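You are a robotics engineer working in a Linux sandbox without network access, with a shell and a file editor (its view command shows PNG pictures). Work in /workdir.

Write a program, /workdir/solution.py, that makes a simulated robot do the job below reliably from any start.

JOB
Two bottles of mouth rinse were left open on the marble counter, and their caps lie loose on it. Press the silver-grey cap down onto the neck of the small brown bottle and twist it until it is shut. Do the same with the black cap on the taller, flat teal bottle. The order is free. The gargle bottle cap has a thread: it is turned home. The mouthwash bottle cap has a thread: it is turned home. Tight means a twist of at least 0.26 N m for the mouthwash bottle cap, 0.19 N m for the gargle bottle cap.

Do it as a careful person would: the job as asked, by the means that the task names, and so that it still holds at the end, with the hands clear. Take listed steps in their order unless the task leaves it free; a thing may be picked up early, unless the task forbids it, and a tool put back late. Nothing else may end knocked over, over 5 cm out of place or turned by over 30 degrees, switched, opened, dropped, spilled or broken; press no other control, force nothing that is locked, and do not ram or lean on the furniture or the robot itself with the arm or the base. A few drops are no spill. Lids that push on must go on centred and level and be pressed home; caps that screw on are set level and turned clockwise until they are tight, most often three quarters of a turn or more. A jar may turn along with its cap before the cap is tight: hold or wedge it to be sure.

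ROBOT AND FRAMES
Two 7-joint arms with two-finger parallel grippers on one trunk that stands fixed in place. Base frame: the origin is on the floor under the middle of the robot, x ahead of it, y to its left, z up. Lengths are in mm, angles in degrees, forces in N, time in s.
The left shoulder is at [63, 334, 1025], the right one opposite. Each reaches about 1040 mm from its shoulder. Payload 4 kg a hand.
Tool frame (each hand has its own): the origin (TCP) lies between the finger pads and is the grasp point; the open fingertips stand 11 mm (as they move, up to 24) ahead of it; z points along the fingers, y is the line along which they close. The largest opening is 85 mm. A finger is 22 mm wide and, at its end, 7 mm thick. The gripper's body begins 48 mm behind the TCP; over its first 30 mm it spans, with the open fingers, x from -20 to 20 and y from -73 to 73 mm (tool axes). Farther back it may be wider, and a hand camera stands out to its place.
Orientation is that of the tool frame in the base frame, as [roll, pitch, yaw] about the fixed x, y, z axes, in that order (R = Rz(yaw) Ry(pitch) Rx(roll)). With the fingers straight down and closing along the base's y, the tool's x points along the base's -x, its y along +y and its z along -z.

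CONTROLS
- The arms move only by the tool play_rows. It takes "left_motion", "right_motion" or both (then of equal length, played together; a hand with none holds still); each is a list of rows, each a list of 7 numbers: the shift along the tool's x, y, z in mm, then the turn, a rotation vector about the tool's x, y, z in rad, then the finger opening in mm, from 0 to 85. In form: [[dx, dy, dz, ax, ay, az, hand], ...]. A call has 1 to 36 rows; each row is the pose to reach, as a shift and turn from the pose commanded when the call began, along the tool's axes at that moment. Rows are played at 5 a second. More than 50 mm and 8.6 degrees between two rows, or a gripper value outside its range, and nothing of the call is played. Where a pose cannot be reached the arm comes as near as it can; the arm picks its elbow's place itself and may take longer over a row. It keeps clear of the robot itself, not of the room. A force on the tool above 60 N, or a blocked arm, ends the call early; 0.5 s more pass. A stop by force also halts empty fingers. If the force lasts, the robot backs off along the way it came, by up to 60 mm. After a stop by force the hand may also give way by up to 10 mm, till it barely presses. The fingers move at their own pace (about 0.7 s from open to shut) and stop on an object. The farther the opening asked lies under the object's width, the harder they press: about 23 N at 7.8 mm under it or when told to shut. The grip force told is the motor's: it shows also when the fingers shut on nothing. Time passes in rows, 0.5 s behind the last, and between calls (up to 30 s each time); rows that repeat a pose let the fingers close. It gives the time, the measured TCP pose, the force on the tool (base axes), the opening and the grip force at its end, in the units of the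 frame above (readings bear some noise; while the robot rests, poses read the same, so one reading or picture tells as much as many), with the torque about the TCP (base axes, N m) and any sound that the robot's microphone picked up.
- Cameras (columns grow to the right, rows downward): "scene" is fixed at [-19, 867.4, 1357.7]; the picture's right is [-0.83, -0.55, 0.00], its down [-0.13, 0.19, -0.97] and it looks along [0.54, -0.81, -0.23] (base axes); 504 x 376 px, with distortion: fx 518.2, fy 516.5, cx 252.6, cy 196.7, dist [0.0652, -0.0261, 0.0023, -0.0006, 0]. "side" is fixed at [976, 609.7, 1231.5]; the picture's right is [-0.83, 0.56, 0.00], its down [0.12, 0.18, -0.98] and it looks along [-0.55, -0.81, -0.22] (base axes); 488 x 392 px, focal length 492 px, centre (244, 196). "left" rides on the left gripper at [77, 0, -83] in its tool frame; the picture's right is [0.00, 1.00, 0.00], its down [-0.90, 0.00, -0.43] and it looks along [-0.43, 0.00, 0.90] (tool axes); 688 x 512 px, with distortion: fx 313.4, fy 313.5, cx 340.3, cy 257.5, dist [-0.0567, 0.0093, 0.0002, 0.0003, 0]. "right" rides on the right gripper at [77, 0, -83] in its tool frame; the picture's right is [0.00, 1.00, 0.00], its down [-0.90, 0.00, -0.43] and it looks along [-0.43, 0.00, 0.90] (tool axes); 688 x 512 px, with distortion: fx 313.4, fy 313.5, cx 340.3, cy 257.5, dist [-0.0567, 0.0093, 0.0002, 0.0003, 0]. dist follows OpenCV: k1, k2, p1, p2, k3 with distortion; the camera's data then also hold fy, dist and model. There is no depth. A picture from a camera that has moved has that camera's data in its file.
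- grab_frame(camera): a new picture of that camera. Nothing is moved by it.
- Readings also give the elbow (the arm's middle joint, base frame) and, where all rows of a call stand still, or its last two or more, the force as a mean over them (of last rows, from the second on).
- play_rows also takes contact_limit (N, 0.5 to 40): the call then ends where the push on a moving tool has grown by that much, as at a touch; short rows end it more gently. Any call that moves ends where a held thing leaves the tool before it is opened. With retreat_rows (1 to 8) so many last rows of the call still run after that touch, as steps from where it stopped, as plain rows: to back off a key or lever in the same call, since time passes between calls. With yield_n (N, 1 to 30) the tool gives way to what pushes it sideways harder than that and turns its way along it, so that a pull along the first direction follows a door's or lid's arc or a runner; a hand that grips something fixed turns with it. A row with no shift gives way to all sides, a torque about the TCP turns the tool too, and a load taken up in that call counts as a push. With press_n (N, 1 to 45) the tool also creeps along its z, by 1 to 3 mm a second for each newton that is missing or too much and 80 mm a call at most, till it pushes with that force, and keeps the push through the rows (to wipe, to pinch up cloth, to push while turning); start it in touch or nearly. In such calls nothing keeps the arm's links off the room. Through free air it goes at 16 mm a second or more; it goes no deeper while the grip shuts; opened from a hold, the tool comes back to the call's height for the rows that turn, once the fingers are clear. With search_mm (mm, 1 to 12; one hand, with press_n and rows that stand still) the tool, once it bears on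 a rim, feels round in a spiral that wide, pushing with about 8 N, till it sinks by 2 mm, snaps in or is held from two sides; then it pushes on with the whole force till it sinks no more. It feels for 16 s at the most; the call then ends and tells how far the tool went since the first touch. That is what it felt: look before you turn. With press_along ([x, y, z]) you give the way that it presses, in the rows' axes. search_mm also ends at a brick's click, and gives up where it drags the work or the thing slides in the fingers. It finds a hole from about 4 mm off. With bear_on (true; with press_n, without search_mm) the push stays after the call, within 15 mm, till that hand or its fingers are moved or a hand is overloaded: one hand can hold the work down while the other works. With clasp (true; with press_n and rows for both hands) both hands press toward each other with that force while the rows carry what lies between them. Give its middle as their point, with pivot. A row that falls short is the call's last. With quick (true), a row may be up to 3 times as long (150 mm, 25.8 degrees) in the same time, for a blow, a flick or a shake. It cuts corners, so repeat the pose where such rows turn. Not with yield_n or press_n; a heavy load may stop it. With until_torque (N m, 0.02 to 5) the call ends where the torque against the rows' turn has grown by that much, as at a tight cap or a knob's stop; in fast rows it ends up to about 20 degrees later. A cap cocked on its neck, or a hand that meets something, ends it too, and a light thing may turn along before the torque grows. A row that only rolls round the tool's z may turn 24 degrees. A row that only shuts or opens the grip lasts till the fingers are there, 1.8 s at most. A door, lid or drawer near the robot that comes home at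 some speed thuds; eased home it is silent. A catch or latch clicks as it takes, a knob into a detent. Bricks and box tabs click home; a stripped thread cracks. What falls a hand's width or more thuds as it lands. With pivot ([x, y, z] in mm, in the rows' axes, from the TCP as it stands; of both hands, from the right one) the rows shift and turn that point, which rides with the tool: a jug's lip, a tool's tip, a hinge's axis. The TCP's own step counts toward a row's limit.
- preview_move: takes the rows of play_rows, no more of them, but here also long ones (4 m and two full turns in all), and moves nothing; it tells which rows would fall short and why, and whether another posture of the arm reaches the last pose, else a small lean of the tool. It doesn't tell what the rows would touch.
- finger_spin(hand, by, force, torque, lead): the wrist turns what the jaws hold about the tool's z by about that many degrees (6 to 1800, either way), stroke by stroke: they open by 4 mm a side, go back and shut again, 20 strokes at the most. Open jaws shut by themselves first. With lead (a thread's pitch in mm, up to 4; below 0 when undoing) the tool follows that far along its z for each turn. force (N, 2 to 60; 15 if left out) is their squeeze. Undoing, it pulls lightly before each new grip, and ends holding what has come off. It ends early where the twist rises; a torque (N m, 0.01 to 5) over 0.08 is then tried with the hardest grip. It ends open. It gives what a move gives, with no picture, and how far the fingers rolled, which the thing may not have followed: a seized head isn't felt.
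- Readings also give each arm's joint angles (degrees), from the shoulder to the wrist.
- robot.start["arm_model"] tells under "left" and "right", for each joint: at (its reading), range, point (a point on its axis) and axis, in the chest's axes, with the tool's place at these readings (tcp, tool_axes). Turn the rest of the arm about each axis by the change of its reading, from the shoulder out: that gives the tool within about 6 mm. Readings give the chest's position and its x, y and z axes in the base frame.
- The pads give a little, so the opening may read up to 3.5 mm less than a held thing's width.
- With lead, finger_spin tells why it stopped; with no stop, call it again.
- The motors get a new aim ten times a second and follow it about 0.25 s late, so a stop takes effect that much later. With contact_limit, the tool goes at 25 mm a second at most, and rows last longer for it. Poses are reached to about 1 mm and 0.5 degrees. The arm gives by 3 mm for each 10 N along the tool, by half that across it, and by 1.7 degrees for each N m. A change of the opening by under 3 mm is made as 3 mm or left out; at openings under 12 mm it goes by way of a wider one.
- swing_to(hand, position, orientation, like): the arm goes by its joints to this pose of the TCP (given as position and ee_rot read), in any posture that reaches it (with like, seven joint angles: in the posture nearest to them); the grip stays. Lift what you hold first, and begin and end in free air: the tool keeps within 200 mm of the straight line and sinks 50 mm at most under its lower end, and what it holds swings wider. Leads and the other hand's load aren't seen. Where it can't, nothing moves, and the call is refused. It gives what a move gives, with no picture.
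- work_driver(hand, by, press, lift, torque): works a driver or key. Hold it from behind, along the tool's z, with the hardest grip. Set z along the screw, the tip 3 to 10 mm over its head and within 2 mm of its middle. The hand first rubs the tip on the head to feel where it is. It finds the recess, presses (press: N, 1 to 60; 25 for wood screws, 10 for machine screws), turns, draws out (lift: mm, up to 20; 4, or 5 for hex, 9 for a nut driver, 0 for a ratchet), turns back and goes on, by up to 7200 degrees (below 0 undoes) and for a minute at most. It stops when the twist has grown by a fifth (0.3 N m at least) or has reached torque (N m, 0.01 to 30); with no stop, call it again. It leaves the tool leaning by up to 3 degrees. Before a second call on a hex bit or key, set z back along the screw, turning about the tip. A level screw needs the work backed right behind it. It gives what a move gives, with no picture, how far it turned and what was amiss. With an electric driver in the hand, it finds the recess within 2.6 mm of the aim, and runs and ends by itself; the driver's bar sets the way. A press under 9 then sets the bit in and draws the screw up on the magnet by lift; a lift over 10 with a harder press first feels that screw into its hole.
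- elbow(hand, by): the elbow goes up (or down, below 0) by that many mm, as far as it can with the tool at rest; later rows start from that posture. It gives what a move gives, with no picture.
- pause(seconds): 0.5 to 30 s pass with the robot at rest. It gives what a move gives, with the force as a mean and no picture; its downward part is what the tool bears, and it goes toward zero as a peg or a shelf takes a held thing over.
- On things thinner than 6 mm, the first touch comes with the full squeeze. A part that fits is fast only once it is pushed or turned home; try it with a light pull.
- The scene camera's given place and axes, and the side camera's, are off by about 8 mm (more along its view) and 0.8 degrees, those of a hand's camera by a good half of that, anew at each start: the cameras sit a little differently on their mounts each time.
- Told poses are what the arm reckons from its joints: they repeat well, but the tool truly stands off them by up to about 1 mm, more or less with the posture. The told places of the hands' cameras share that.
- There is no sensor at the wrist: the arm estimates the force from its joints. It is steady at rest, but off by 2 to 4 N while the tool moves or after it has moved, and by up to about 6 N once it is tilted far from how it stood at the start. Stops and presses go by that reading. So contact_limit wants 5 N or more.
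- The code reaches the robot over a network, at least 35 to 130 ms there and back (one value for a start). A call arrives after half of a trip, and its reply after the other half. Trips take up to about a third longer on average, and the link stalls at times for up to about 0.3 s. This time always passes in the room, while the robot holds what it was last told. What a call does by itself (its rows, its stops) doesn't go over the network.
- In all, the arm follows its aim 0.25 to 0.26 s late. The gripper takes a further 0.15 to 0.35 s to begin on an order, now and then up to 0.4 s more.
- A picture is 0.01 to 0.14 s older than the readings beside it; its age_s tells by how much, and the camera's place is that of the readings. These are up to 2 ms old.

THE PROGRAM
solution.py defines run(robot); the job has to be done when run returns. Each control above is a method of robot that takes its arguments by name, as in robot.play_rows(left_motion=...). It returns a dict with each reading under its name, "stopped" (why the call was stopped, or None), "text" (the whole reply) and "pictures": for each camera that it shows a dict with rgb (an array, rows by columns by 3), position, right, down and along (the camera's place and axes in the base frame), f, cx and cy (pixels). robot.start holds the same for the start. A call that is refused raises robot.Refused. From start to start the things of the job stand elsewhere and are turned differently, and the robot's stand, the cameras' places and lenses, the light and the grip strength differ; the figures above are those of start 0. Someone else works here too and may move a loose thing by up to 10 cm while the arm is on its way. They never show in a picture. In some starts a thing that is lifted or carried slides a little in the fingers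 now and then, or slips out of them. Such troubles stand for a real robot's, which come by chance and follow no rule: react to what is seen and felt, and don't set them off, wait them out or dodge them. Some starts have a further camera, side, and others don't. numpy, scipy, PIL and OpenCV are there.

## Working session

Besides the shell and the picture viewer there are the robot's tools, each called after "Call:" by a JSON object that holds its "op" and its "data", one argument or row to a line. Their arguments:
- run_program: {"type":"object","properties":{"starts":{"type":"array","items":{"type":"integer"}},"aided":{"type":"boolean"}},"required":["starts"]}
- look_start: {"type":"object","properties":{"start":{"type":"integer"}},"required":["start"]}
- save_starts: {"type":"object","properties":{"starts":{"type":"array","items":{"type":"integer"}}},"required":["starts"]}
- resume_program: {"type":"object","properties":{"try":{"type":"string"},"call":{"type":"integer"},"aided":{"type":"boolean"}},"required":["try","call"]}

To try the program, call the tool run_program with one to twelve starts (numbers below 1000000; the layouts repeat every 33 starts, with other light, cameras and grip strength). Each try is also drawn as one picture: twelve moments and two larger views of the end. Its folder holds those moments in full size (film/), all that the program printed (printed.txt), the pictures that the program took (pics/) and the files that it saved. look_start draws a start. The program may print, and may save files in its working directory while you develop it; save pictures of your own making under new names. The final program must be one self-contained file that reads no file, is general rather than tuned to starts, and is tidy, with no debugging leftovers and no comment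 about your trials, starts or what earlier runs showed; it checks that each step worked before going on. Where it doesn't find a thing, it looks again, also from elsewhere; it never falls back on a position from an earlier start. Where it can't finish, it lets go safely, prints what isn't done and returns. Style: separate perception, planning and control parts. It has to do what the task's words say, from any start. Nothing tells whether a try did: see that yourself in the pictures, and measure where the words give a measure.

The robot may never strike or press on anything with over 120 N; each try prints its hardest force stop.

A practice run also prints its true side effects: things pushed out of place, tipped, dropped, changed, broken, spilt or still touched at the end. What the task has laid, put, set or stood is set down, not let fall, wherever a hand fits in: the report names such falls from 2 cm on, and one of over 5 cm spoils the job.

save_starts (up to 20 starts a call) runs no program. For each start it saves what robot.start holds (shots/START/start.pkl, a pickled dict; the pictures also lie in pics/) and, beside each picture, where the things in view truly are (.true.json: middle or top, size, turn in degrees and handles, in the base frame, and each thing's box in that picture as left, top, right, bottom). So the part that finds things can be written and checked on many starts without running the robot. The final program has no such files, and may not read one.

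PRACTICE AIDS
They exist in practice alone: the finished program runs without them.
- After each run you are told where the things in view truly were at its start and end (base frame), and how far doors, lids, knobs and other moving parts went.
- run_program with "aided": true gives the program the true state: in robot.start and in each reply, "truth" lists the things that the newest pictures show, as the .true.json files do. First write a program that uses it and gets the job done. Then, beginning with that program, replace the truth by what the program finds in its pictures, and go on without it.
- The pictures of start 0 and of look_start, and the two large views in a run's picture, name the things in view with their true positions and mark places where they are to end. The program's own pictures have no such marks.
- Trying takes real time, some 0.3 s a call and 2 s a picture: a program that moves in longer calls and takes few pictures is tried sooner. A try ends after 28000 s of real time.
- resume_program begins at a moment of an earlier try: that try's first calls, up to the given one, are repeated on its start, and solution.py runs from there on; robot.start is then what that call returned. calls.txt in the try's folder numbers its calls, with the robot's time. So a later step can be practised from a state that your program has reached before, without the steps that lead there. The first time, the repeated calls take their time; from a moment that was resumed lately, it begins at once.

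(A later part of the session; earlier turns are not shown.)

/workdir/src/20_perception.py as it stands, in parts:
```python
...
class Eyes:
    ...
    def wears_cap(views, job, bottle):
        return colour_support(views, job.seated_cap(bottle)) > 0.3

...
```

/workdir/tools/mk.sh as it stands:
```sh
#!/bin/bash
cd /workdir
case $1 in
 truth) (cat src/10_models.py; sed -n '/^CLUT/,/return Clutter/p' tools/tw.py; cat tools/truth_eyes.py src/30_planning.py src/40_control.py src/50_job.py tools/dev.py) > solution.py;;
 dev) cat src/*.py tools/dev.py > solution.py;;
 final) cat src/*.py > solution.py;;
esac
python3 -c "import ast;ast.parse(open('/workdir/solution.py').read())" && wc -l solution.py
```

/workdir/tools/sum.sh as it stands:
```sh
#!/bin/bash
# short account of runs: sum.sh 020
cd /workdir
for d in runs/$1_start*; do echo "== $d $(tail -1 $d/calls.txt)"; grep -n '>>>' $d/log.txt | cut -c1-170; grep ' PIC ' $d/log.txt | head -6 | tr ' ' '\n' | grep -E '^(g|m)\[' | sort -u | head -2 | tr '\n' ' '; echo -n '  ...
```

Call:
{"op": "run_program", "data": {
  "starts": [34,36,38,40,42,43,44,45,47,49,51,52],
  "aided": true
}}

```text
start 34: the program crashed; ended at 50 s after 22 calls; force stops 0; side effects: none; picture: runs/022_start34/film.png
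truly, at the start (base frame, mm): gargle bottle middle [741.0, 80.0, 904.0], turned 149.0 degrees; mouthwash bottle middle [729.0, -41.0, 945.0], turned -2.0 degrees; gargle bottle cap middle [660.0, 170.0, 860.0], turned 180.0 degrees
truly, at the end (base frame, mm): gargle bottle middle [741.0, 80.0, 904.0], turned 149.0 degrees; mouthwash bottle middle [729.0, -41.0, 945.0], turned -2.0 degrees; developer bottle pump middle [695.0, -415.0, 1044.0], slid to -0.0 (shut 0.0, open 12.0); developer bottle middle [700.0, -415.0, 934.0], turned -90.0 degrees; gargling cup middle [690.0, -575.0, 895.0], turned 180.0 degrees; face towel middle [712.0, 403.0, 853.0], its own corners [[613.0, 506.0, 853.0], [607.0, 309.0, 853.0], [806.0, 302.0, 853.0], [812.0, 500.0, 853.0]], 100% lying open
truly, parts that move: developer bottle pump slides from 0 (shut) to 12 (open) mm: -0 at the start, -0 to -0 on the way, -0 at the end; roller case button slides from 0 (shut) to 2 (open) mm: -0 at the start, -0 to -0 on the way, -0 at the end; roller case lid turns from 0 (shut) to 100 (open) degrees: -0 at the start, -0 to -0 on the way, -0 at the end; facial steamer switch turns from -7 (shut) to 7 (open) degrees: -7 at the start, -7 to -7 on the way, -7 at the end; wax warmer dial turns from 0 (shut) to 180 (open) degrees: 0 at the start, 0 to 0 on the way, 0 at the end; towel warmer button slides from 0 (shut) to 2 (open) mm: -0 at the start, -0 to -0 on the way, -0 at the end; straightener arm turns from 0 (shut) to 9 (open) degrees: 9 at the start, 9 to 9 on the way, 9 at the end; kettle switch turns from 0 (shut) to 14 (open) degrees: 0 at the start, 0 to 0 on the way, 0 at the end
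Traceback (most recent call last):
  File "solution.py", line 1781, in run
    _run(SPY)
    ~~~~^^^^^
  File "solution.py", line 1724, in run
    worker.work()
    ~~~~~~~~~~~^^
  File "solution.py", line 1701, in work
    self.handler.survey(elsewhere=sum(self.setbacks.values()) % 2 == 1)
    ~~~~~~~~~~~~~~~~~~~^^^^^^^^^^^^^^^^^^^^^^^^^^^^^^^^^^^^^^^^^^^^^^^^
  File "solution.py", line 1424, in survey
    self.world = self.eyes.survey(views, self.world)
                 ~~~~~~~~~~~~~~~~^^^^^^^^^^^^^^^^^^^
  File "solution.py", line 1776, in w
    print('    world', round(r.top, 1), r.edge, *[f"{t.shape.name[:1]}{'C' if t.shape in CAPS else '+' * t.capped}{t.foot[:2]}{t.yaw:.0f}" for t in r.things.values()], file=SPY.log)
                                                                                                   ~~~~^~~~~~~~~~
TypeError: can't multiply sequence by non-int of type 'numpy.bool'

start 36: the program crashed; ended at 48 s after 22 calls; force stops 0; side effects: none; picture: runs/022_start36/film.png
truly, at the start (base frame, mm): gargle bottle middle [787.0, 106.0, 904.0], turned 69.0 degrees; mouthwash bottle middle [773.0, -53.0, 945.0], turned 105.0 degrees; mouthwash bottle cap middle [650.0, -170.0, 860.0], turned 180.0 degrees
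truly, at the end (base frame, mm): gargle bottle middle [787.0, 106.0, 904.0], turned 69.0 degrees; mouthwash bottle middle [773.0, -53.0, 945.0], turned 105.0 degrees; developer bottle pump middle [695.0, -415.0, 1044.0], slid to -0.0 (shut 0.0, open 12.0); developer bottle middle [700.0, -415.0, 934.0], turned -90.0 degrees; gargling cup middle [690.0, -575.0, 895.0], turned 180.0 degrees; face towel middle [712.0, 403.0, 853.0], its own corners [[613.0, 506.0, 853.0], [607.0, 309.0, 853.0], [806.0, 302.0, 853.0], [812.0, 500.0, 853.0]], 100% lying open
truly, parts that move: developer bottle pump slides from 0 (shut) to 12 (open) mm: -0 at the start, -0 to -0 on the way, -0 at the end; roller case button slides from 0 (shut) to 2 (open) mm: -0 at the start, -0 to -0 on the way, -0 at the end; roller case lid turns from 0 (shut) to 100 (open) degrees: -0 at the start, -0 to -0 on the way, -0 at the end; facial steamer switch turns from -7 (shut) to 7 (open) degrees: -7 at the start, -7 to -7 on the way, -7 at the end; wax warmer dial turns from 0 (shut) to 180 (open) degrees: 0 at the start, 0 to 0 on the way, 0 at the end; straightener arm turns from 0 (shut) to 9 (open) degrees: 9 at the start, 9 to 9 on the way, 9 at the end; kettle lid turns from 0 (shut) to 82 (open) degrees: -0 at the start, -0 to -0 on the way, -0 at the end; kettle switch turns from 0 (shut) to 14 (open) degrees: 0 at the start, 0 to 0 on the way, 0 at the end
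Traceback (most recent call last):
  File "solution.py", line 1781, in run
    _run(SPY)
    ~~~~^^^^^
  File "solution.py", line 1724, in run
    worker.work()
    ~~~~~~~~~~~^^
  File "solution.py", line 1701, in work
    self.handler.survey(elsewhere=sum(self.setbacks.values()) % 2 == 1)
    ~~~~~~~~~~~~~~~~~~~^^^^^^^^^^^^^^^^^^^^^^^^^^^^^^^^^^^^^^^^^^^^^^^^
  File "solution.py", line 1424, in survey
    self.world = self.eyes.survey(views, self.world)
                 ~~~~~~~~~~~~~~~~^^^^^^^^^^^^^^^^^^^
  File "solution.py", line 1776, in w
    print('    world', round(r.top, 1), r.edge, *[f"{t.shape.name[:1]}{'C' if t.shape in CAPS else '+' * t.capped}{t.foot[:2]}{t.yaw:.0f}" for t in r.things.values()], file=SPY.log)
                                                                                                   ~~~~^~~~~~~~~~
TypeError: can't multiply sequence by non-int of type 'numpy.bool'

start 38: the program crashed; ended at 49 s after 22 calls; force stops 0; side effects: none; picture: runs/022_start38/film.png
truly, at the start (base frame, mm): gargle bottle middle [766.0, 103.0, 904.0], turned 7.0 degrees; mouthwash bottle middle [816.0, -85.0, 945.0], turned 151.0 degrees; developer bottle pump middle [745.0, -415.0, 1044.0], slid to -0.0 (shut 0.0, open 12.0); mouthwash bottle cap middle [700.0, -170.0, 860.0], turned 180.0 degrees
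truly, at the end (base frame, mm): gargle bottle middle [766.0, 103.0, 904.0], turned 7.0 degrees; mouthwash bottle middle [816.0, -85.0, 945.0], turned 151.0 degrees; developer bottle pump middle [745.0, -415.0, 1044.0], slid to -0.0 (shut 0.0, open 12.0); developer bottle middle [750.0, -415.0, 934.0], turned -90.0 degrees; gargling cup middle [740.0, -575.0, 895.0], turned -180.0 degrees
truly, parts that move: developer bottle pump slides from 0 (shut) to 12 (open) mm: -0 at the start, -0 to -0 on the way, -0 at the end; roller case button slides from 0 (shut) to 2 (open) mm: -0 at the start, -0 to -0 on the way, -0 at the end; roller case lid turns from 0 (shut) to 100 (open) degrees: -0 at the start, -0 to -0 on the way, -0 at the end; wax warmer dial turns from 0 (shut) to 180 (open) degrees: 0 at the start, 0 to 0 on the way, 0 at the end; towel warmer button slides from 0 (shut) to 2 (open) mm: -0 at the start, -0 to -0 on the way, -0 at the end; straightener arm turns from 0 (shut) to 9 (open) degrees: 9 at the start, 9 to 9 on the way, 9 at the end; straightener heat switch slides from 0 (shut) to 20 (open) mm: 0 at the start, 0 to 0 on the way, 0 at the end; facial steamer switch turns from -7 (shut) to 7 (open) degrees: -7 at the start, -7 to -7 on the way, -7 at the end
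Traceback (most recent call last):
  File "solution.py", line 1781, in run
    _run(SPY)
    ~~~~^^^^^
  File "solution.py", line 1724, in run
    worker.work()
    ~~~~~~~~~~~^^
  File "solution.py", line 1701, in work
    self.handler.survey(elsewhere=sum(self.setbacks.values()) % 2 == 1)
    ~~~~~~~~~~~~~~~~~~~^^^^^^^^^^^^^^^^^^^^^^^^^^^^^^^^^^^^^^^^^^^^^^^^
  File "solution.py", line 1424, in survey
    self.world = self.eyes.survey(views, self.world)
                 ~~~~~~~~~~~~~~~~^^^^^^^^^^^^^^^^^^^
  File "solution.py", line 1776, in w
    print('    world', round(r.top, 1), r.edge, *[f"{t.shape.name[:1]}{'C' if t.shape in CAPS else '+' * t.capped}{t.foot[:2]}{t.yaw:.0f}" for t in r.things.values()], file=SPY.log)
                                                                                                   ~~~~^~~~~~~~~~
TypeError: can't multiply sequence by non-int of type 'numpy.bool'

start 40: the program crashed; ended at 49 s after 22 calls; force stops 0; side effects: none; picture: runs/022_start40/film.png
truly, at the start (base frame, mm): gargle bottle middle [767.0, 64.0, 904.0], turned -44.0 degrees; mouthwash bottle middle [753.0, -89.0, 945.0], turned 167.0 degrees; mouthwash bottle cap middle [650.0, -220.0, 860.0], turned 180.0 degrees; developer bottle pump middle [694.0, -465.0, 1044.0], slid to -0.0 (shut 0.0, open 12.0)
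truly, at the end (base frame, mm): gargle bottle middle [767.0, 64.0, 904.0], turned -44.0 degrees; mouthwash bottle middle [753.0, -89.0, 945.0], turned 167.0 degrees; developer bottle pump middle [694.0, -465.0, 1044.0], slid to -0.0 (shut 0.0, open 12.0); developer bottle middle [700.0, -465.0, 934.0], turned -90.0 degrees; gargling cup middle [690.0, -625.0, 895.0], turned 180.0 degrees
truly, parts that move: developer bottle pump slides from 0 (shut) to 12 (open) mm: -0 at the start, -0 to -0 on the way, -0 at the end; roller case button slides from 0 (shut) to 2 (open) mm: -0 at the start, -0 to -0 on the way, -0 at the end; roller case lid turns from 0 (shut) to 100 (open) degrees: -0 at the start, -0 to -0 on the way, -0 at the end; wax warmer dial turns from 0 (shut) to 180 (open) degrees: 0 at the start, 0 to 0 on the way, 0 at the end; towel warmer button slides from 0 (shut) to 2 (open) mm: -0 at the start, -0 to -0 on the way, -0 at the end; straightener arm turns from 0 (shut) to 9 (open) degrees: 9 at the start, 9 to 9 on the way, 9 at the end; facial steamer switch turns from -7 (shut) to 7 (open) degrees: -7 at the start, -7 to -7 on the way, -7 at the end; kettle lid turns from 0 (shut) to 82 (open) degrees: -0 at the start, -0 to -0 on the way, -0 at the end
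Traceback (most recent call last):
  File "solution.py", line 1781, in run
    _run(SPY)
    ~~~~^^^^^
  File "solution.py", line 1724, in run
    worker.work()
    ~~~~~~~~~~~^^
  File "solution.py", line 1701, in work
    self.handler.survey(elsewhere=sum(self.setbacks.values()) % 2 == 1)
    ~~~~~~~~~~~~~~~~~~~^^^^^^^^^^^^^^^^^^^^^^^^^^^^^^^^^^^^^^^^^^^^^^^^
  File "solution.py", line 1424, in survey
    self.world = self.eyes.survey(views, self.world)
                 ~~~~~~~~~~~~~~~~^^^^^^^^^^^^^^^^^^^
  File "solution.py", line 1776, in w
    print('    world', round(r.top, 1), r.edge, *[f"{t.shape.name[:1]}{'C' if t.shape in CAPS else '+' * t.capped}{t.foot[:2]}{t.yaw:.0f}" for t in r.things.values()], file=SPY.log)
                                                                                                   ~~~~^~~~~~~~~~
TypeError: can't multiply sequence by non-int of type 'numpy.bool'

start 42: the program crashed; ended at 49 s after 22 calls; force stops 0; side effects: none; picture: runs/022_start42/film.png
truly, at the start (base frame, mm): gargle bottle middle [782.0, 71.0, 904.0], turned -98.0 degrees; mouthwash bottle middle [748.0, -107.0, 945.0], turned 131.0 degrees; mouthwash bottle cap middle [650.0, -170.0, 860.0], turned 180.0 degrees; developer bottle pump middle [695.0, -415.0, 1044.0], slid to -0.0 (shut 0.0, open 12.0); gargle bottle cap middle [660.0, 170.0, 860.0], turned 180.0 degrees; heated roller middle [750.0, 225.0, 881.0], turned 180.0 degrees; developer bottle middle [700.0, -415.0, 934.0], turned -90.0 degrees
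truly, at the end (base frame, mm): gargle bottle middle [782.0, 71.0, 904.0], turned -98.0 degrees; mouthwash bottle middle [748.0, -107.0, 945.0], turned 131.0 degrees; developer bottle pump middle [695.0, -415.0, 1044.0], slid to -0.0 (shut 0.0, open 12.0); developer bottle middle [700.0, -415.0, 934.0], turned -90.0 degrees; gargling cup middle [690.0, -575.0, 895.0], turned 180.0 degrees; face towel middle [712.0, 403.0, 853.0], its own corners [[613.0, 506.0, 853.0], [607.0, 309.0, 853.0], [806.0, 302.0, 853.0], [812.0, 500.0, 853.0]], 100% lying open
truly, parts that move: developer bottle pump slides from 0 (shut) to 12 (open) mm: -0 at the start, -0 to -0 on the way, -0 at the end; roller case button slides from 0 (shut) to 2 (open) mm: -0 at the start, -0 to -0 on the way, -0 at the end; roller case lid turns from 0 (shut) to 100 (open) degrees: -0 at the start, -0 to -0 on the way, -0 at the end; facial steamer switch turns from -7 (shut) to 7 (open) degrees: -7 at the start, -7 to -7 on the way, -7 at the end; wax warmer dial turns from 0 (shut) to 180 (open) degrees: 0 at the start, 0 to 0 on the way, 0 at the end; straightener arm turns from 0 (shut) to 9 (open) degrees: 9 at the start, 9 to 9 on the way, 9 at the end; straightener heat switch slides from 0 (shut) to 20 (open) mm: 0 at the start, 0 to 0 on the way, 0 at the end; kettle lid turns from 0 (shut) to 82 (open) degrees: -0 at the start, -0 to -0 on the way, -0 at the end
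Traceback (most recent call last):
  File "solution.py", line 1781, in run
    _run(SPY)
    ~~~~^^^^^
  File "solution.py", line 1724, in run
    worker.work()
    ~~~~~~~~~~~^^
  File "solution.py", line 1701, in work
    self.handler.survey(elsewhere=sum(self.setbacks.values()) % 2 == 1)
    ~~~~~~~~~~~~~~~~~~~^^^^^^^^^^^^^^^^^^^^^^^^^^^^^^^^^^^^^^^^^^^^^^^^
  File "solution.py", line 1424, in survey
    self.world = self.eyes.survey(views, self.world)
                 ~~~~~~~~~~~~~~~~^^^^^^^^^^^^^^^^^^^
  File "solution.py", line 1776, in w
    print('    world', round(r.top, 1), r.edge, *[f"{t.shape.name[:1]}{'C' if t.shape in CAPS else '+' * t.capped}{t.foot[:2]}{t.yaw:.0f}" for t in r.things.values()], file=SPY.log)
                                                                                                   ~~~~^~~~~~~~~~
TypeError: can't multiply sequence by non-int of type 'numpy.bool'

start 43: the program crashed; ended at 49 s after 22 calls; force stops 0; side effects: none; picture: runs/022_start43/film.png
truly, at the start (base frame, mm): gargle bottle middle [767.0, 98.0, 904.0], turned 168.0 degrees; mouthwash bottle middle [716.0, -35.0, 945.0], turned -62.0 degrees
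truly, at the end (base frame, mm): gargle bottle middle [767.0, 98.0, 904.0], turned 168.0 degrees; mouthwash bottle middle [716.0, -35.0, 945.0], turned -62.0 degrees; developer bottle pump middle [695.0, -415.0, 1044.0], slid to -0.0 (shut 0.0, open 12.0); developer bottle middle [700.0, -415.0, 934.0], turned -90.0 degrees; gargling cup middle [690.0, -575.0, 895.0], turned 180.0 degrees; face towel middle [712.0, 403.0, 853.0], its own corners [[613.0, 506.0, 853.0], [607.0, 309.0, 853.0], [806.0, 302.0, 853.0], [812.0, 500.0, 853.0]], 100% lying open
truly, parts that move: developer bottle pump slides from 0 (shut) to 12 (open) mm: -0 at the start, -0 to -0 on the way, -0 at the end; roller case button slides from 0 (shut) to 2 (open) mm: -0 at the start, -0 to -0 on the way, -0 at the end; roller case lid turns from 0 (shut) to 100 (open) degrees: -0 at the start, -0 to -0 on the way, -0 at the end; facial steamer switch turns from -7 (shut) to 7 (open) degrees: -7 at the start, -7 to -7 on the way, -7 at the end; wax warmer dial turns from 0 (shut) to 180 (open) degrees: 0 at the start, 0 to 0 on the way, 0 at the end; towel warmer button slides from 0 (shut) to 2 (open) mm: -0 at the start, -0 to -0 on the way, -0 at the end; straightener arm turns from 0 (shut) to 9 (open) degrees: 9 at the start, 9 to 9 on the way, 9 at the end; kettle lid turns from 0 (shut) to 82 (open) degrees: -0 at the start, -0 to -0 on the way, -0 at the end
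Traceback (most recent call last):
  File "solution.py", line 1781, in run
    _run(SPY)
    ~~~~^^^^^
  File "solution.py", line 1724, in run
    worker.work()
    ~~~~~~~~~~~^^
  File "solution.py", line 1701, in work
    self.handler.survey(elsewhere=sum(self.setbacks.values()) % 2 == 1)
    ~~~~~~~~~~~~~~~~~~~^^^^^^^^^^^^^^^^^^^^^^^^^^^^^^^^^^^^^^^^^^^^^^^^
  File "solution.py", line 1424, in survey
    self.world = self.eyes.survey(views, self.world)
                 ~~~~~~~~~~~~~~~~^^^^^^^^^^^^^^^^^^^
  File "solution.py", line 1776, in w
    print('    world', round(r.top, 1), r.edge, *[f"{t.shape.name[:1]}{'C' if t.shape in CAPS else '+' * t.capped}{t.foot[:2]}{t.yaw:.0f}" for t in r.things.values()], file=SPY.log)
                                                                                                   ~~~~^~~~~~~~~~
TypeError: can't multiply sequence by non-int of type 'numpy.bool'

start 44: the program crashed; ended at 49 s after 22 calls; force stops 0; side effects: none; picture: runs/022_start44/film.png
truly, at the start (base frame, mm): gargle bottle middle [700.0, 90.0, 904.0], turned 180.0 degrees; mouthwash bottle middle [713.0, -43.0, 945.0], turned 156.0 degrees; gargle bottle cap middle [610.0, 170.0, 860.0], turned 180.0 degrees; mouthwash bottle cap middle [600.0, -170.0, 860.0], turned 180.0 degrees; heated roller middle [700.0, 225.0, 881.0], turned 180.0 degrees; developer bottle pump middle [645.0, -415.0, 1044.0], slid to -0.0 (shut 0.0, open 12.0); face towel middle [662.0, 403.0, 853.0], its own corners [[563.0, 506.0, 853.0], [557.0, 309.0, 853.0], [756.0, 303.0, 853.0], [762.0, 500.0, 853.0]], 100% lying open
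truly, at the end (base frame, mm): gargle bottle middle [700.0, 90.0, 904.0], turned 180.0 degrees; mouthwash bottle middle [713.0, -43.0, 945.0], turned 156.0 degrees; developer bottle pump middle [645.0, -415.0, 1044.0], slid to -0.0 (shut 0.0, open 12.0); developer bottle middle [650.0, -415.0, 934.0], turned -90.0 degrees; gargling cup middle [640.0, -575.0, 895.0], turned 180.0 degrees; face towel middle [662.0, 403.0, 853.0], its own corners [[563.0, 506.0, 853.0], [557.0, 309.0, 853.0], [756.0, 303.0, 853.0], [762.0, 500.0, 853.0]], 100% lying open
truly, parts that move: developer bottle pump slides from 0 (shut) to 12 (open) mm: -0 at the start, -0 to -0 on the way, -0 at the end; towel warmer button slides from 0 (shut) to 2 (open) mm: -0 at the start, -0 to -0 on the way, -0 at the end; roller case button slides from 0 (shut) to 2 (open) mm: -0 at the start, -0 to -0 on the way, -0 at the end; roller case lid turns from 0 (shut) to 100 (open) degrees: -0 at the start, -0 to -0 on the way, -0 at the end; facial steamer switch turns from -7 (shut) to 7 (open) degrees: -7 at the start, -7 to -7 on the way, -7 at the end; wax warmer dial turns from 0 (shut) to 180 (open) degrees: 0 at the start, 0 to 0 on the way, 0 at the end; straightener arm turns from 0 (shut) to 9 (open) degrees: 9 at the start, 9 to 9 on the way, 9 at the end; straightener heat switch slides from 0 (shut) to 20 (open) mm: 0 at the start, 0 to 0 on the way, 0 at the end
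Traceback (most recent call last):
  File "solution.py", line 1781, in run
    _run(SPY)
    ~~~~^^^^^
  File "solution.py", line 1724, in run
    worker.work()
    ~~~~~~~~~~~^^
  File "solution.py", line 1701, in work
    self.handler.survey(elsewhere=sum(self.setbacks.values()) % 2 == 1)
    ~~~~~~~~~~~~~~~~~~~^^^^^^^^^^^^^^^^^^^^^^^^^^^^^^^^^^^^^^^^^^^^^^^^
  File "solution.py", line 1424, in survey
    self.world = self.eyes.survey(views, self.world)
                 ~~~~~~~~~~~~~~~~^^^^^^^^^^^^^^^^^^^
  File "solution.py", line 1776, in w
    print('    world', round(r.top, 1), r.edge, *[f"{t.shape.name[:1]}{'C' if t.shape in CAPS else '+' * t.capped}{t.foot[:2]}{t.yaw:.0f}" for t in r.things.values()], file=SPY.log)
                                                                                                   ~~~~^~~~~~~~~~
TypeError: can't multiply sequence by non-int of type 'numpy.bool'

start 45: the program crashed; ended at 50 s after 22 calls; force stops 0; side effects: none; picture: runs/022_start45/film.png
truly, at the start (base frame, mm): gargle bottle middle [764.0, 67.0, 904.0], turned -142.0 degrees; mouthwash bottle middle [742.0, -108.0, 945.0], turned 176.0 degrees; gargle bottle cap middle [660.0, 170.0, 860.0], turned 180.0 degrees; mouthwash bottle cap middle [650.0, -170.0, 860.0], turned 180.0 degrees; heated roller middle [750.0, 225.0, 881.0], turned 180.0 degrees
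truly, at the end (base frame, mm): gargle bottle middle [764.0, 67.0, 904.0], turned -142.0 degrees; mouthwash bottle middle [742.0, -108.0, 945.0], turned 176.0 degrees; developer bottle pump middle [695.0, -415.0, 1044.0], slid to -0.0 (shut 0.0, open 12.0); developer bottle middle [700.0, -415.0, 934.0], turned -90.0 degrees; gargling cup middle [690.0, -575.0, 895.0], turned 180.0 degrees; face towel middle [712.0, 403.0, 853.0], its own corners [[613.0, 506.0, 853.0], [607.0, 309.0, 853.0], [806.0, 302.0, 853.0], [812.0, 500.0, 853.0]], 100% lying open
truly, parts that move: developer bottle pump slides from 0 (shut) to 12 (open) mm: -0 at the start, -0 to -0 on the way, -0 at the end; roller case button slides from 0 (shut) to 2 (open) mm: -0 at the start, -0 to -0 on the way, -0 at the end; roller case lid turns from 0 (shut) to 100 (open) degrees: -0 at the start, -0 to -0 on the way, -0 at the end; facial steamer switch turns from -7 (shut) to 7 (open) degrees: -7 at the start, -7 to -7 on the way, -7 at the end; wax warmer dial turns from 0 (shut) to 180 (open) degrees: 0 at the start, 0 to 0 on the way, 0 at the end; towel warmer button slides from 0 (shut) to 2 (open) mm: -0 at the start, -0 to -0 on the way, -0 at the end; straightener arm turns from 0 (shut) to 9 (open) degrees: 9 at the start, 9 to 9 on the way, 9 at the end; kettle lid turns from 0 (shut) to 82 (open) degrees: -0 at the start, -0 to -0 on the way, -0 at the end
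Traceback (most recent call last):
  File "solution.py", line 1781, in run
    _run(SPY)
    ~~~~^^^^^
  File "solution.py", line 1724, in run
    worker.work()
    ~~~~~~~~~~~^^
  File "solution.py", line 1701, in work
    self.handler.survey(elsewhere=sum(self.setbacks.values()) % 2 == 1)
    ~~~~~~~~~~~~~~~~~~~^^^^^^^^^^^^^^^^^^^^^^^^^^^^^^^^^^^^^^^^^^^^^^^^
  File "solution.py", line 1424, in survey
    self.world = self.eyes.survey(views, self.world)
                 ~~~~~~~~~~~~~~~~^^^^^^^^^^^^^^^^^^^
  File "solution.py", line 1776, in w
    print('    world', round(r.top, 1), r.edge, *[f"{t.shape.name[:1]}{'C' if t.shape in CAPS else '+' * t.capped}{t.foot[:2]}{t.yaw:.0f}" for t in r.things.values()], file=SPY.log)
                                                                                                   ~~~~^~~~~~~~~~
TypeError: can't multiply sequence by non-int of type 'numpy.bool'

start 47: the program crashed; ended at 50 s after 22 calls; force stops 0; side effects: none; picture: runs/022_start47/film.png
truly, at the start (base frame, mm): gargle bottle middle [815.0, 71.0, 904.0], turned -70.0 degrees; mouthwash bottle middle [786.0, -118.0, 945.0], turned 67.0 degrees
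truly, at the end (base frame, mm): gargle bottle middle [815.0, 71.0, 904.0], turned -70.0 degrees; mouthwash bottle middle [786.0, -118.0, 945.0], turned 67.0 degrees; developer bottle pump middle [745.0, -415.0, 1044.0], slid to -0.0 (shut 0.0, open 12.0); developer bottle middle [750.0, -415.0, 934.0], turned -90.0 degrees; gargling cup middle [740.0, -575.0, 895.0], turned -180.0 degrees
truly, parts that move: developer bottle pump slides from 0 (shut) to 12 (open) mm: -0 at the start, -0 to -0 on the way, -0 at the end; roller case button slides from 0 (shut) to 2 (open) mm: -0 at the start, -0 to -0 on the way, -0 at the end; roller case lid turns from 0 (shut) to 100 (open) degrees: -0 at the start, -0 to -0 on the way, -0 at the end; wax warmer dial turns from 0 (shut) to 180 (open) degrees: 0 at the start, 0 to 0 on the way, 0 at the end; straightener arm turns from 0 (shut) to 9 (open) degrees: 9 at the start, 9 to 9 on the way, 9 at the end; facial steamer switch turns from -7 (shut) to 7 (open) degrees: -7 at the start, -7 to -7 on the way, -7 at the end; kettle lid turns from 0 (shut) to 82 (open) degrees: -0 at the start, -0 to -0 on the way, -0 at the end; straightener heat switch slides from 0 (shut) to 20 (open) mm: 0 at the start, 0 to 0 on the way, 0 at the end
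Traceback (most recent call last):
  File "solution.py", line 1781, in run
    _run(SPY)
    ~~~~^^^^^
  File "solution.py", line 1724, in run
    worker.work()
    ~~~~~~~~~~~^^
  File "solution.py", line 1701, in work
    self.handler.survey(elsewhere=sum(self.setbacks.values()) % 2 == 1)
    ~~~~~~~~~~~~~~~~~~~^^^^^^^^^^^^^^^^^^^^^^^^^^^^^^^^^^^^^^^^^^^^^^^^
  File "solution.py", line 1424, in survey
    self.world = self.eyes.survey(views, self.world)
                 ~~~~~~~~~~~~~~~~^^^^^^^^^^^^^^^^^^^
  File "solution.py", line 1776, in w
    print('    world', round(r.top, 1), r.edge, *[f"{t.shape.name[:1]}{'C' if t.shape in CAPS else '+' * t.capped}{t.foot[:2]}{t.yaw:.0f}" for t in r.things.values()], file=SPY.log)
                                                                                                   ~~~~^~~~~~~~~~
TypeError: can't multiply sequence by non-int of type 'numpy.bool'

start 49: the program crashed; ended at 49 s after 22 calls; force stops 0; side effects: none; picture: runs/022_start49/film.png
truly, at the start (base frame, mm): gargle bottle middle [749.0, 12.0, 904.0], turned -79.0 degrees; mouthwash bottle middle [760.0, -146.0, 945.0], turned -86.0 degrees; gargle bottle cap middle [660.0, 120.0, 860.0], turned 180.0 degrees; heated roller middle [750.0, 175.0, 881.0], turned 180.0 degrees
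truly, at the end (base frame, mm): gargle bottle middle [749.0, 12.0, 904.0], turned -79.0 degrees; mouthwash bottle middle [760.0, -146.0, 945.0], turned -86.0 degrees; developer bottle pump middle [694.0, -465.0, 1044.0], slid to -0.0 (shut 0.0, open 12.0); developer bottle middle [700.0, -465.0, 934.0], turned -90.0 degrees; gargling cup middle [690.0, -625.0, 895.0], turned 180.0 degrees
truly, parts that move: developer bottle pump slides from 0 (shut) to 12 (open) mm: -0 at the start, -0 to -0 on the way, -0 at the end; roller case button slides from 0 (shut) to 2 (open) mm: -0 at the start, -0 to -0 on the way, -0 at the end; roller case lid turns from 0 (shut) to 100 (open) degrees: -0 at the start, -0 to -0 on the way, -0 at the end; wax warmer dial turns from 0 (shut) to 180 (open) degrees: 0 at the start, 0 to 0 on the way, 0 at the end; straightener arm turns from 0 (shut) to 9 (open) degrees: 9 at the start, 9 to 9 on the way, 9 at the end; facial steamer switch turns from -7 (shut) to 7 (open) degrees: -7 at the start, -7 to -7 on the way, -7 at the end; straightener heat switch slides from 0 (shut) to 20 (open) mm: 0 at the start, 0 to 0 on the way, 0 at the end; kettle lid turns from 0 (shut) to 82 (open) degrees: -0 at the start, -0 to -0 on the way, -0 at the end
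Traceback (most recent call last):
  File "solution.py", line 1781, in run
    _run(SPY)
    ~~~~^^^^^
  File "solution.py", line 1724, in run
    worker.work()
    ~~~~~~~~~~~^^
  File "solution.py", line 1701, in work
    self.handler.survey(elsewhere=sum(self.setbacks.values()) % 2 == 1)
    ~~~~~~~~~~~~~~~~~~~^^^^^^^^^^^^^^^^^^^^^^^^^^^^^^^^^^^^^^^^^^^^^^^^
  File "solution.py", line 1424, in survey
    self.world = self.eyes.survey(views, self.world)
                 ~~~~~~~~~~~~~~~~^^^^^^^^^^^^^^^^^^^
  File "solution.py", line 1776, in w
    print('    world', round(r.top, 1), r.edge, *[f"{t.shape.name[:1]}{'C' if t.shape in CAPS else '+' * t.capped}{t.foot[:2]}{t.yaw:.0f}" for t in r.things.values()], file=SPY.log)
                                                                                                   ~~~~^~~~~~~~~~
TypeError: can't multiply sequence by non-int of type 'numpy.bool'

start 51: the program crashed; ended at 49 s after 22 calls; force stops 0; side effects: none; picture: runs/022_start51/film.png
truly, at the start (base frame, mm): gargle bottle middle [766.0, 66.0, 904.0], turned -73.0 degrees; mouthwash bottle middle [762.0, -38.0, 945.0], turned 120.0 degrees; mouthwash bottle cap middle [650.0, -170.0, 860.0], turned 180.0 degrees; gargle bottle cap middle [660.0, 170.0, 860.0], turned 180.0 degrees
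truly, at the end (base frame, mm): gargle bottle middle [766.0, 66.0, 904.0], turned -73.0 degrees; mouthwash bottle middle [762.0, -38.0, 945.0], turned 120.0 degrees; developer bottle pump middle [695.0, -415.0, 1044.0], slid to -0.0 (shut 0.0, open 12.0); developer bottle middle [700.0, -415.0, 934.0], turned -90.0 degrees; gargling cup middle [690.0, -575.0, 895.0], turned 180.0 degrees; face towel middle [712.0, 403.0, 853.0], its own corners [[613.0, 506.0, 853.0], [607.0, 309.0, 853.0], [806.0, 302.0, 853.0], [812.0, 500.0, 853.0]], 100% lying open
truly, parts that move: developer bottle pump slides from 0 (shut) to 12 (open) mm: -0 at the start, -0 to -0 on the way, -0 at the end; roller case button slides from 0 (shut) to 2 (open) mm: -0 at the start, -0 to -0 on the way, -0 at the end; roller case lid turns from 0 (shut) to 100 (open) degrees: -0 at the start, -0 to -0 on the way, -0 at the end; facial steamer switch turns from -7 (shut) to 7 (open) degrees: -7 at the start, -7 to -7 on the way, -7 at the end; wax warmer dial turns from 0 (shut) to 180 (open) degrees: 0 at the start, 0 to 0 on the way, 0 at the end; straightener arm turns from 0 (shut) to 9 (open) degrees: 9 at the start, 9 to 9 on the way, 9 at the end; straightener heat switch slides from 0 (shut) to 20 (open) mm: 0 at the start, 0 to 0 on the way, 0 at the end; kettle lid turns from 0 (shut) to 82 (open) degrees: -0 at the start, -0 to -0 on the way, -0 at the end
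Traceback (most recent call last):
  File "solution.py", line 1781, in run
    _run(SPY)
    ~~~~^^^^^
  File "solution.py", line 1724, in run
    worker.work()
    ~~~~~~~~~~~^^
  File "solution.py", line 1701, in work
    self.handler.survey(elsewhere=sum(self.setbacks.values()) % 2 == 1)
    ~~~~~~~~~~~~~~~~~~~^^^^^^^^^^^^^^^^^^^^^^^^^^^^^^^^^^^^^^^^^^^^^^^^
  File "solution.py", line 1424, in survey
    self.world = self.eyes.survey(views, self.world)
                 ~~~~~~~~~~~~~~~~^^^^^^^^^^^^^^^^^^^
  File "solution.py", line 1776, in w
    print('    world', round(r.top, 1), r.edge, *[f"{t.shape.name[:1]}{'C' if t.shape in CAPS else '+' * t.capped}{t.foot[:2]}{t.yaw:.0f}" for t in r.things.values()], file=SPY.log)
                                                                                                   ~~~~^~~~~~~~~~
TypeError: can't multiply sequence by non-int of type 'numpy.bool'

start 52: the program crashed; ended at 50 s after 22 calls; force stops 0; side effects: none; picture: runs/022_start52/film.png
truly, at the start (base frame, mm): gargle bottle middle [799.0, 125.0, 904.0], turned 123.0 degrees; mouthwash bottle middle [814.0, -49.0, 945.0], turned -174.0 degrees; mouthwash bottle cap middle [700.0, -170.0, 860.0], turned 180.0 degrees; gargle bottle cap middle [710.0, 170.0, 860.0], turned 180.0 degrees; developer bottle pump middle [745.0, -415.0, 1044.0], slid to -0.0 (shut 0.0, open 12.0)
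truly, at the end (base frame, mm): gargle bottle middle [799.0, 125.0, 904.0], turned 123.0 degrees; mouthwash bottle middle [814.0, -49.0, 945.0], turned -174.0 degrees; developer bottle pump middle [745.0, -415.0, 1044.0], slid to -0.0 (shut 0.0, open 12.0); developer bottle middle [750.0, -415.0, 934.0], turned -90.0 degrees; gargling cup middle [740.0, -575.0, 895.0], turned 180.0 degrees
truly, parts that move: developer bottle pump slides from 0 (shut) to 12 (open) mm: -0 at the start, -0 to -0 on the way, -0 at the end; roller case button slides from 0 (shut) to 2 (open) mm: -0 at the start, -0 to -0 on the way, -0 at the end; roller case lid turns from 0 (shut) to 100 (open) degrees: -0 at the start, -0 to -0 on the way, -0 at the end; wax warmer dial turns from 0 (shut) to 180 (open) degrees: 0 at the start, 0 to 0 on the way, 0 at the end; straightener arm turns from 0 (shut) to 9 (open) degrees: 9 at the start, 9 to 9 on the way, 9 at the end; facial steamer switch turns from -7 (shut) to 7 (open) degrees: -7 at the start, -7 to -7 on the way, -7 at the end; kettle lid turns from 0 (shut) to 82 (open) degrees: -0 at the start, -0 to -0 on the way, -0 at the end; straightener heat switch slides from 0 (shut) to 20 (open) mm: 0 at the start, 0 to 0 on the way, 0 at the end
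Traceback (most recent call last):
  File "solution.py", line 1781, in run
    _run(SPY)
    ~~~~^^^^^
  File "solution.py", line 1724, in run
    worker.work()
    ~~~~~~~~~~~^^
  File "solution.py", line 1701, in work
    self.handler.survey(elsewhere=sum(self.setbacks.values()) % 2 == 1)
    ~~~~~~~~~~~~~~~~~~~^^^^^^^^^^^^^^^^^^^^^^^^^^^^^^^^^^^^^^^^^^^^^^^^
  File "solution.py", line 1424, in survey
    self.world = self.eyes.survey(views, self.world)
                 ~~~~~~~~~~~~~~~~^^^^^^^^^^^^^^^^^^^
  File "solution.py", line 1776, in w
    print('    world', round(r.top, 1), r.edge, *[f"{t.shape.name[:1]}{'C' if t.shape in CAPS else '+' * t.capped}{t.foot[:2]}{t.yaw:.0f}" for t in r.things.values()], file=SPY.log)
                                                                                                   ~~~~^~~~~~~~~~
TypeError: can't multiply sequence by non-int of type 'numpy.bool'
```

```bash
cd /workdir; sed -i 's/return colour_support(views, job.seated_cap(bottle)) > 0.3/return bool(colour_support(views, job.seated_cap(bottle)) > 0.3)/' src/20_perception.py; sed -i "s/'+' \* t.capped/'+' * bool(t.capped)/" tools/dev.py; tools/mk.sh dev
```

```text
1781 solution.py
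```

Call:
{"op": "run_program", "data": {
  "starts": [46],
  "aided": true
}}

```text
start 46: the program ran to its end; ended at 690 s after 385 calls; force stops 0; side effects: none; picture: runs/023_start46/film.png
truly, at the start (base frame, mm): gargle bottle middle [785.0, 107.0, 904.0], turned 125.0 degrees; mouthwash bottle middle [802.0, -58.0, 945.0], turned 47.0 degrees
truly, at the end (base frame, mm): gargle bottle middle [836.0, 84.0, 904.0], turned 122.0 degrees; mouthwash bottle middle [804.0, -58.0, 945.0], turned 27.0 degrees; developer bottle pump middle [745.0, -415.0, 1044.0], slid to -0.0 (shut 0.0, open 12.0); developer bottle middle [750.0, -415.0, 934.0], turned -90.0 degrees; gargling cup middle [740.0, -575.0, 895.0], turned 180.0 degrees
truly, parts that move: developer bottle pump slides from 0 (shut) to 12 (open) mm: -0 at the start, -0 to -0 on the way, -0 at the end; roller case button slides from 0 (shut) to 2 (open) mm: -0 at the start, -0 to -0 on the way, -0 at the end; roller case lid turns from 0 (shut) to 100 (open) degrees: -0 at the start, -0 to -0 on the way, -0 at the end; wax warmer dial turns from 0 (shut) to 180 (open) degrees: 0 at the start, 0 to 0 on the way, 0 at the end; straightener arm turns from 0 (shut) to 9 (open) degrees: 9 at the start, 9 to 9 on the way, 9 at the end; facial steamer switch turns from -7 (shut) to 7 (open) degrees: -7 at the start, -7 to -7 on the way, -7 at the end; kettle lid turns from 0 (shut) to 82 (open) degrees: -0 at the start, -0 to -0 on the way, -0 at the end; straightener heat switch slides from 0 (shut) to 20 (open) mm: 0 at the start, 0 to 0 on the way, 0 at the end
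the gargle bottle isn't where it was; letting go and looking again
the gargle bottle cap is tight: it has borne a twist of 0.59 N m
the mouthwash bottle cap is tight: it has borne a twist of 0.47 N m
```

```bash
cd /workdir; tools/sum.sh 023; grep -n 'world' runs/023_start46/log.txt
```

```text
== runs/023_start46 385 690.0 s swing_to
35:>>> the gargle bottle isn't where it was; letting go and looking again
155:>>> the gargle bottle cap is tight: it has borne a twist of 0.59 N m
326:>>> the mouthwash bottle cap is tight: it has borne a twist of 0.47 N m
g[785,107,904]y125t0 m[802,-58,945]y47t0  -> gC[836,84,968]y-56t0 g[836,84,904]y122t0 mC[804,-58,1050]y-40t0 m[804,-58,945]y27t0 
17:    world 852.8 622.0 g[785.2 107.2]0 gC[710.5 169.5]0 m[800.6 -56.2]47 mC[ 701.  -167.8]0
57:    world 852.8 622.0 g[835.   84.7]0 gC[710.2 169.8]0 m[800.5 -56.2]47 mC[ 701.  -167.5]0
185:    world 849.6 622.0 g+[836.2  85.2]0 m[800.6 -56.4]47 mC[ 701.2 -167.5]0
224:    world 849.6 622.0 g+[836.2  85.8]0 m[801. -56.]47 mC[665.  -59.2]-0
359:    world 849.4 622.0 g+[836.2  85.2]0 m+[803.7 -55.5]28
```

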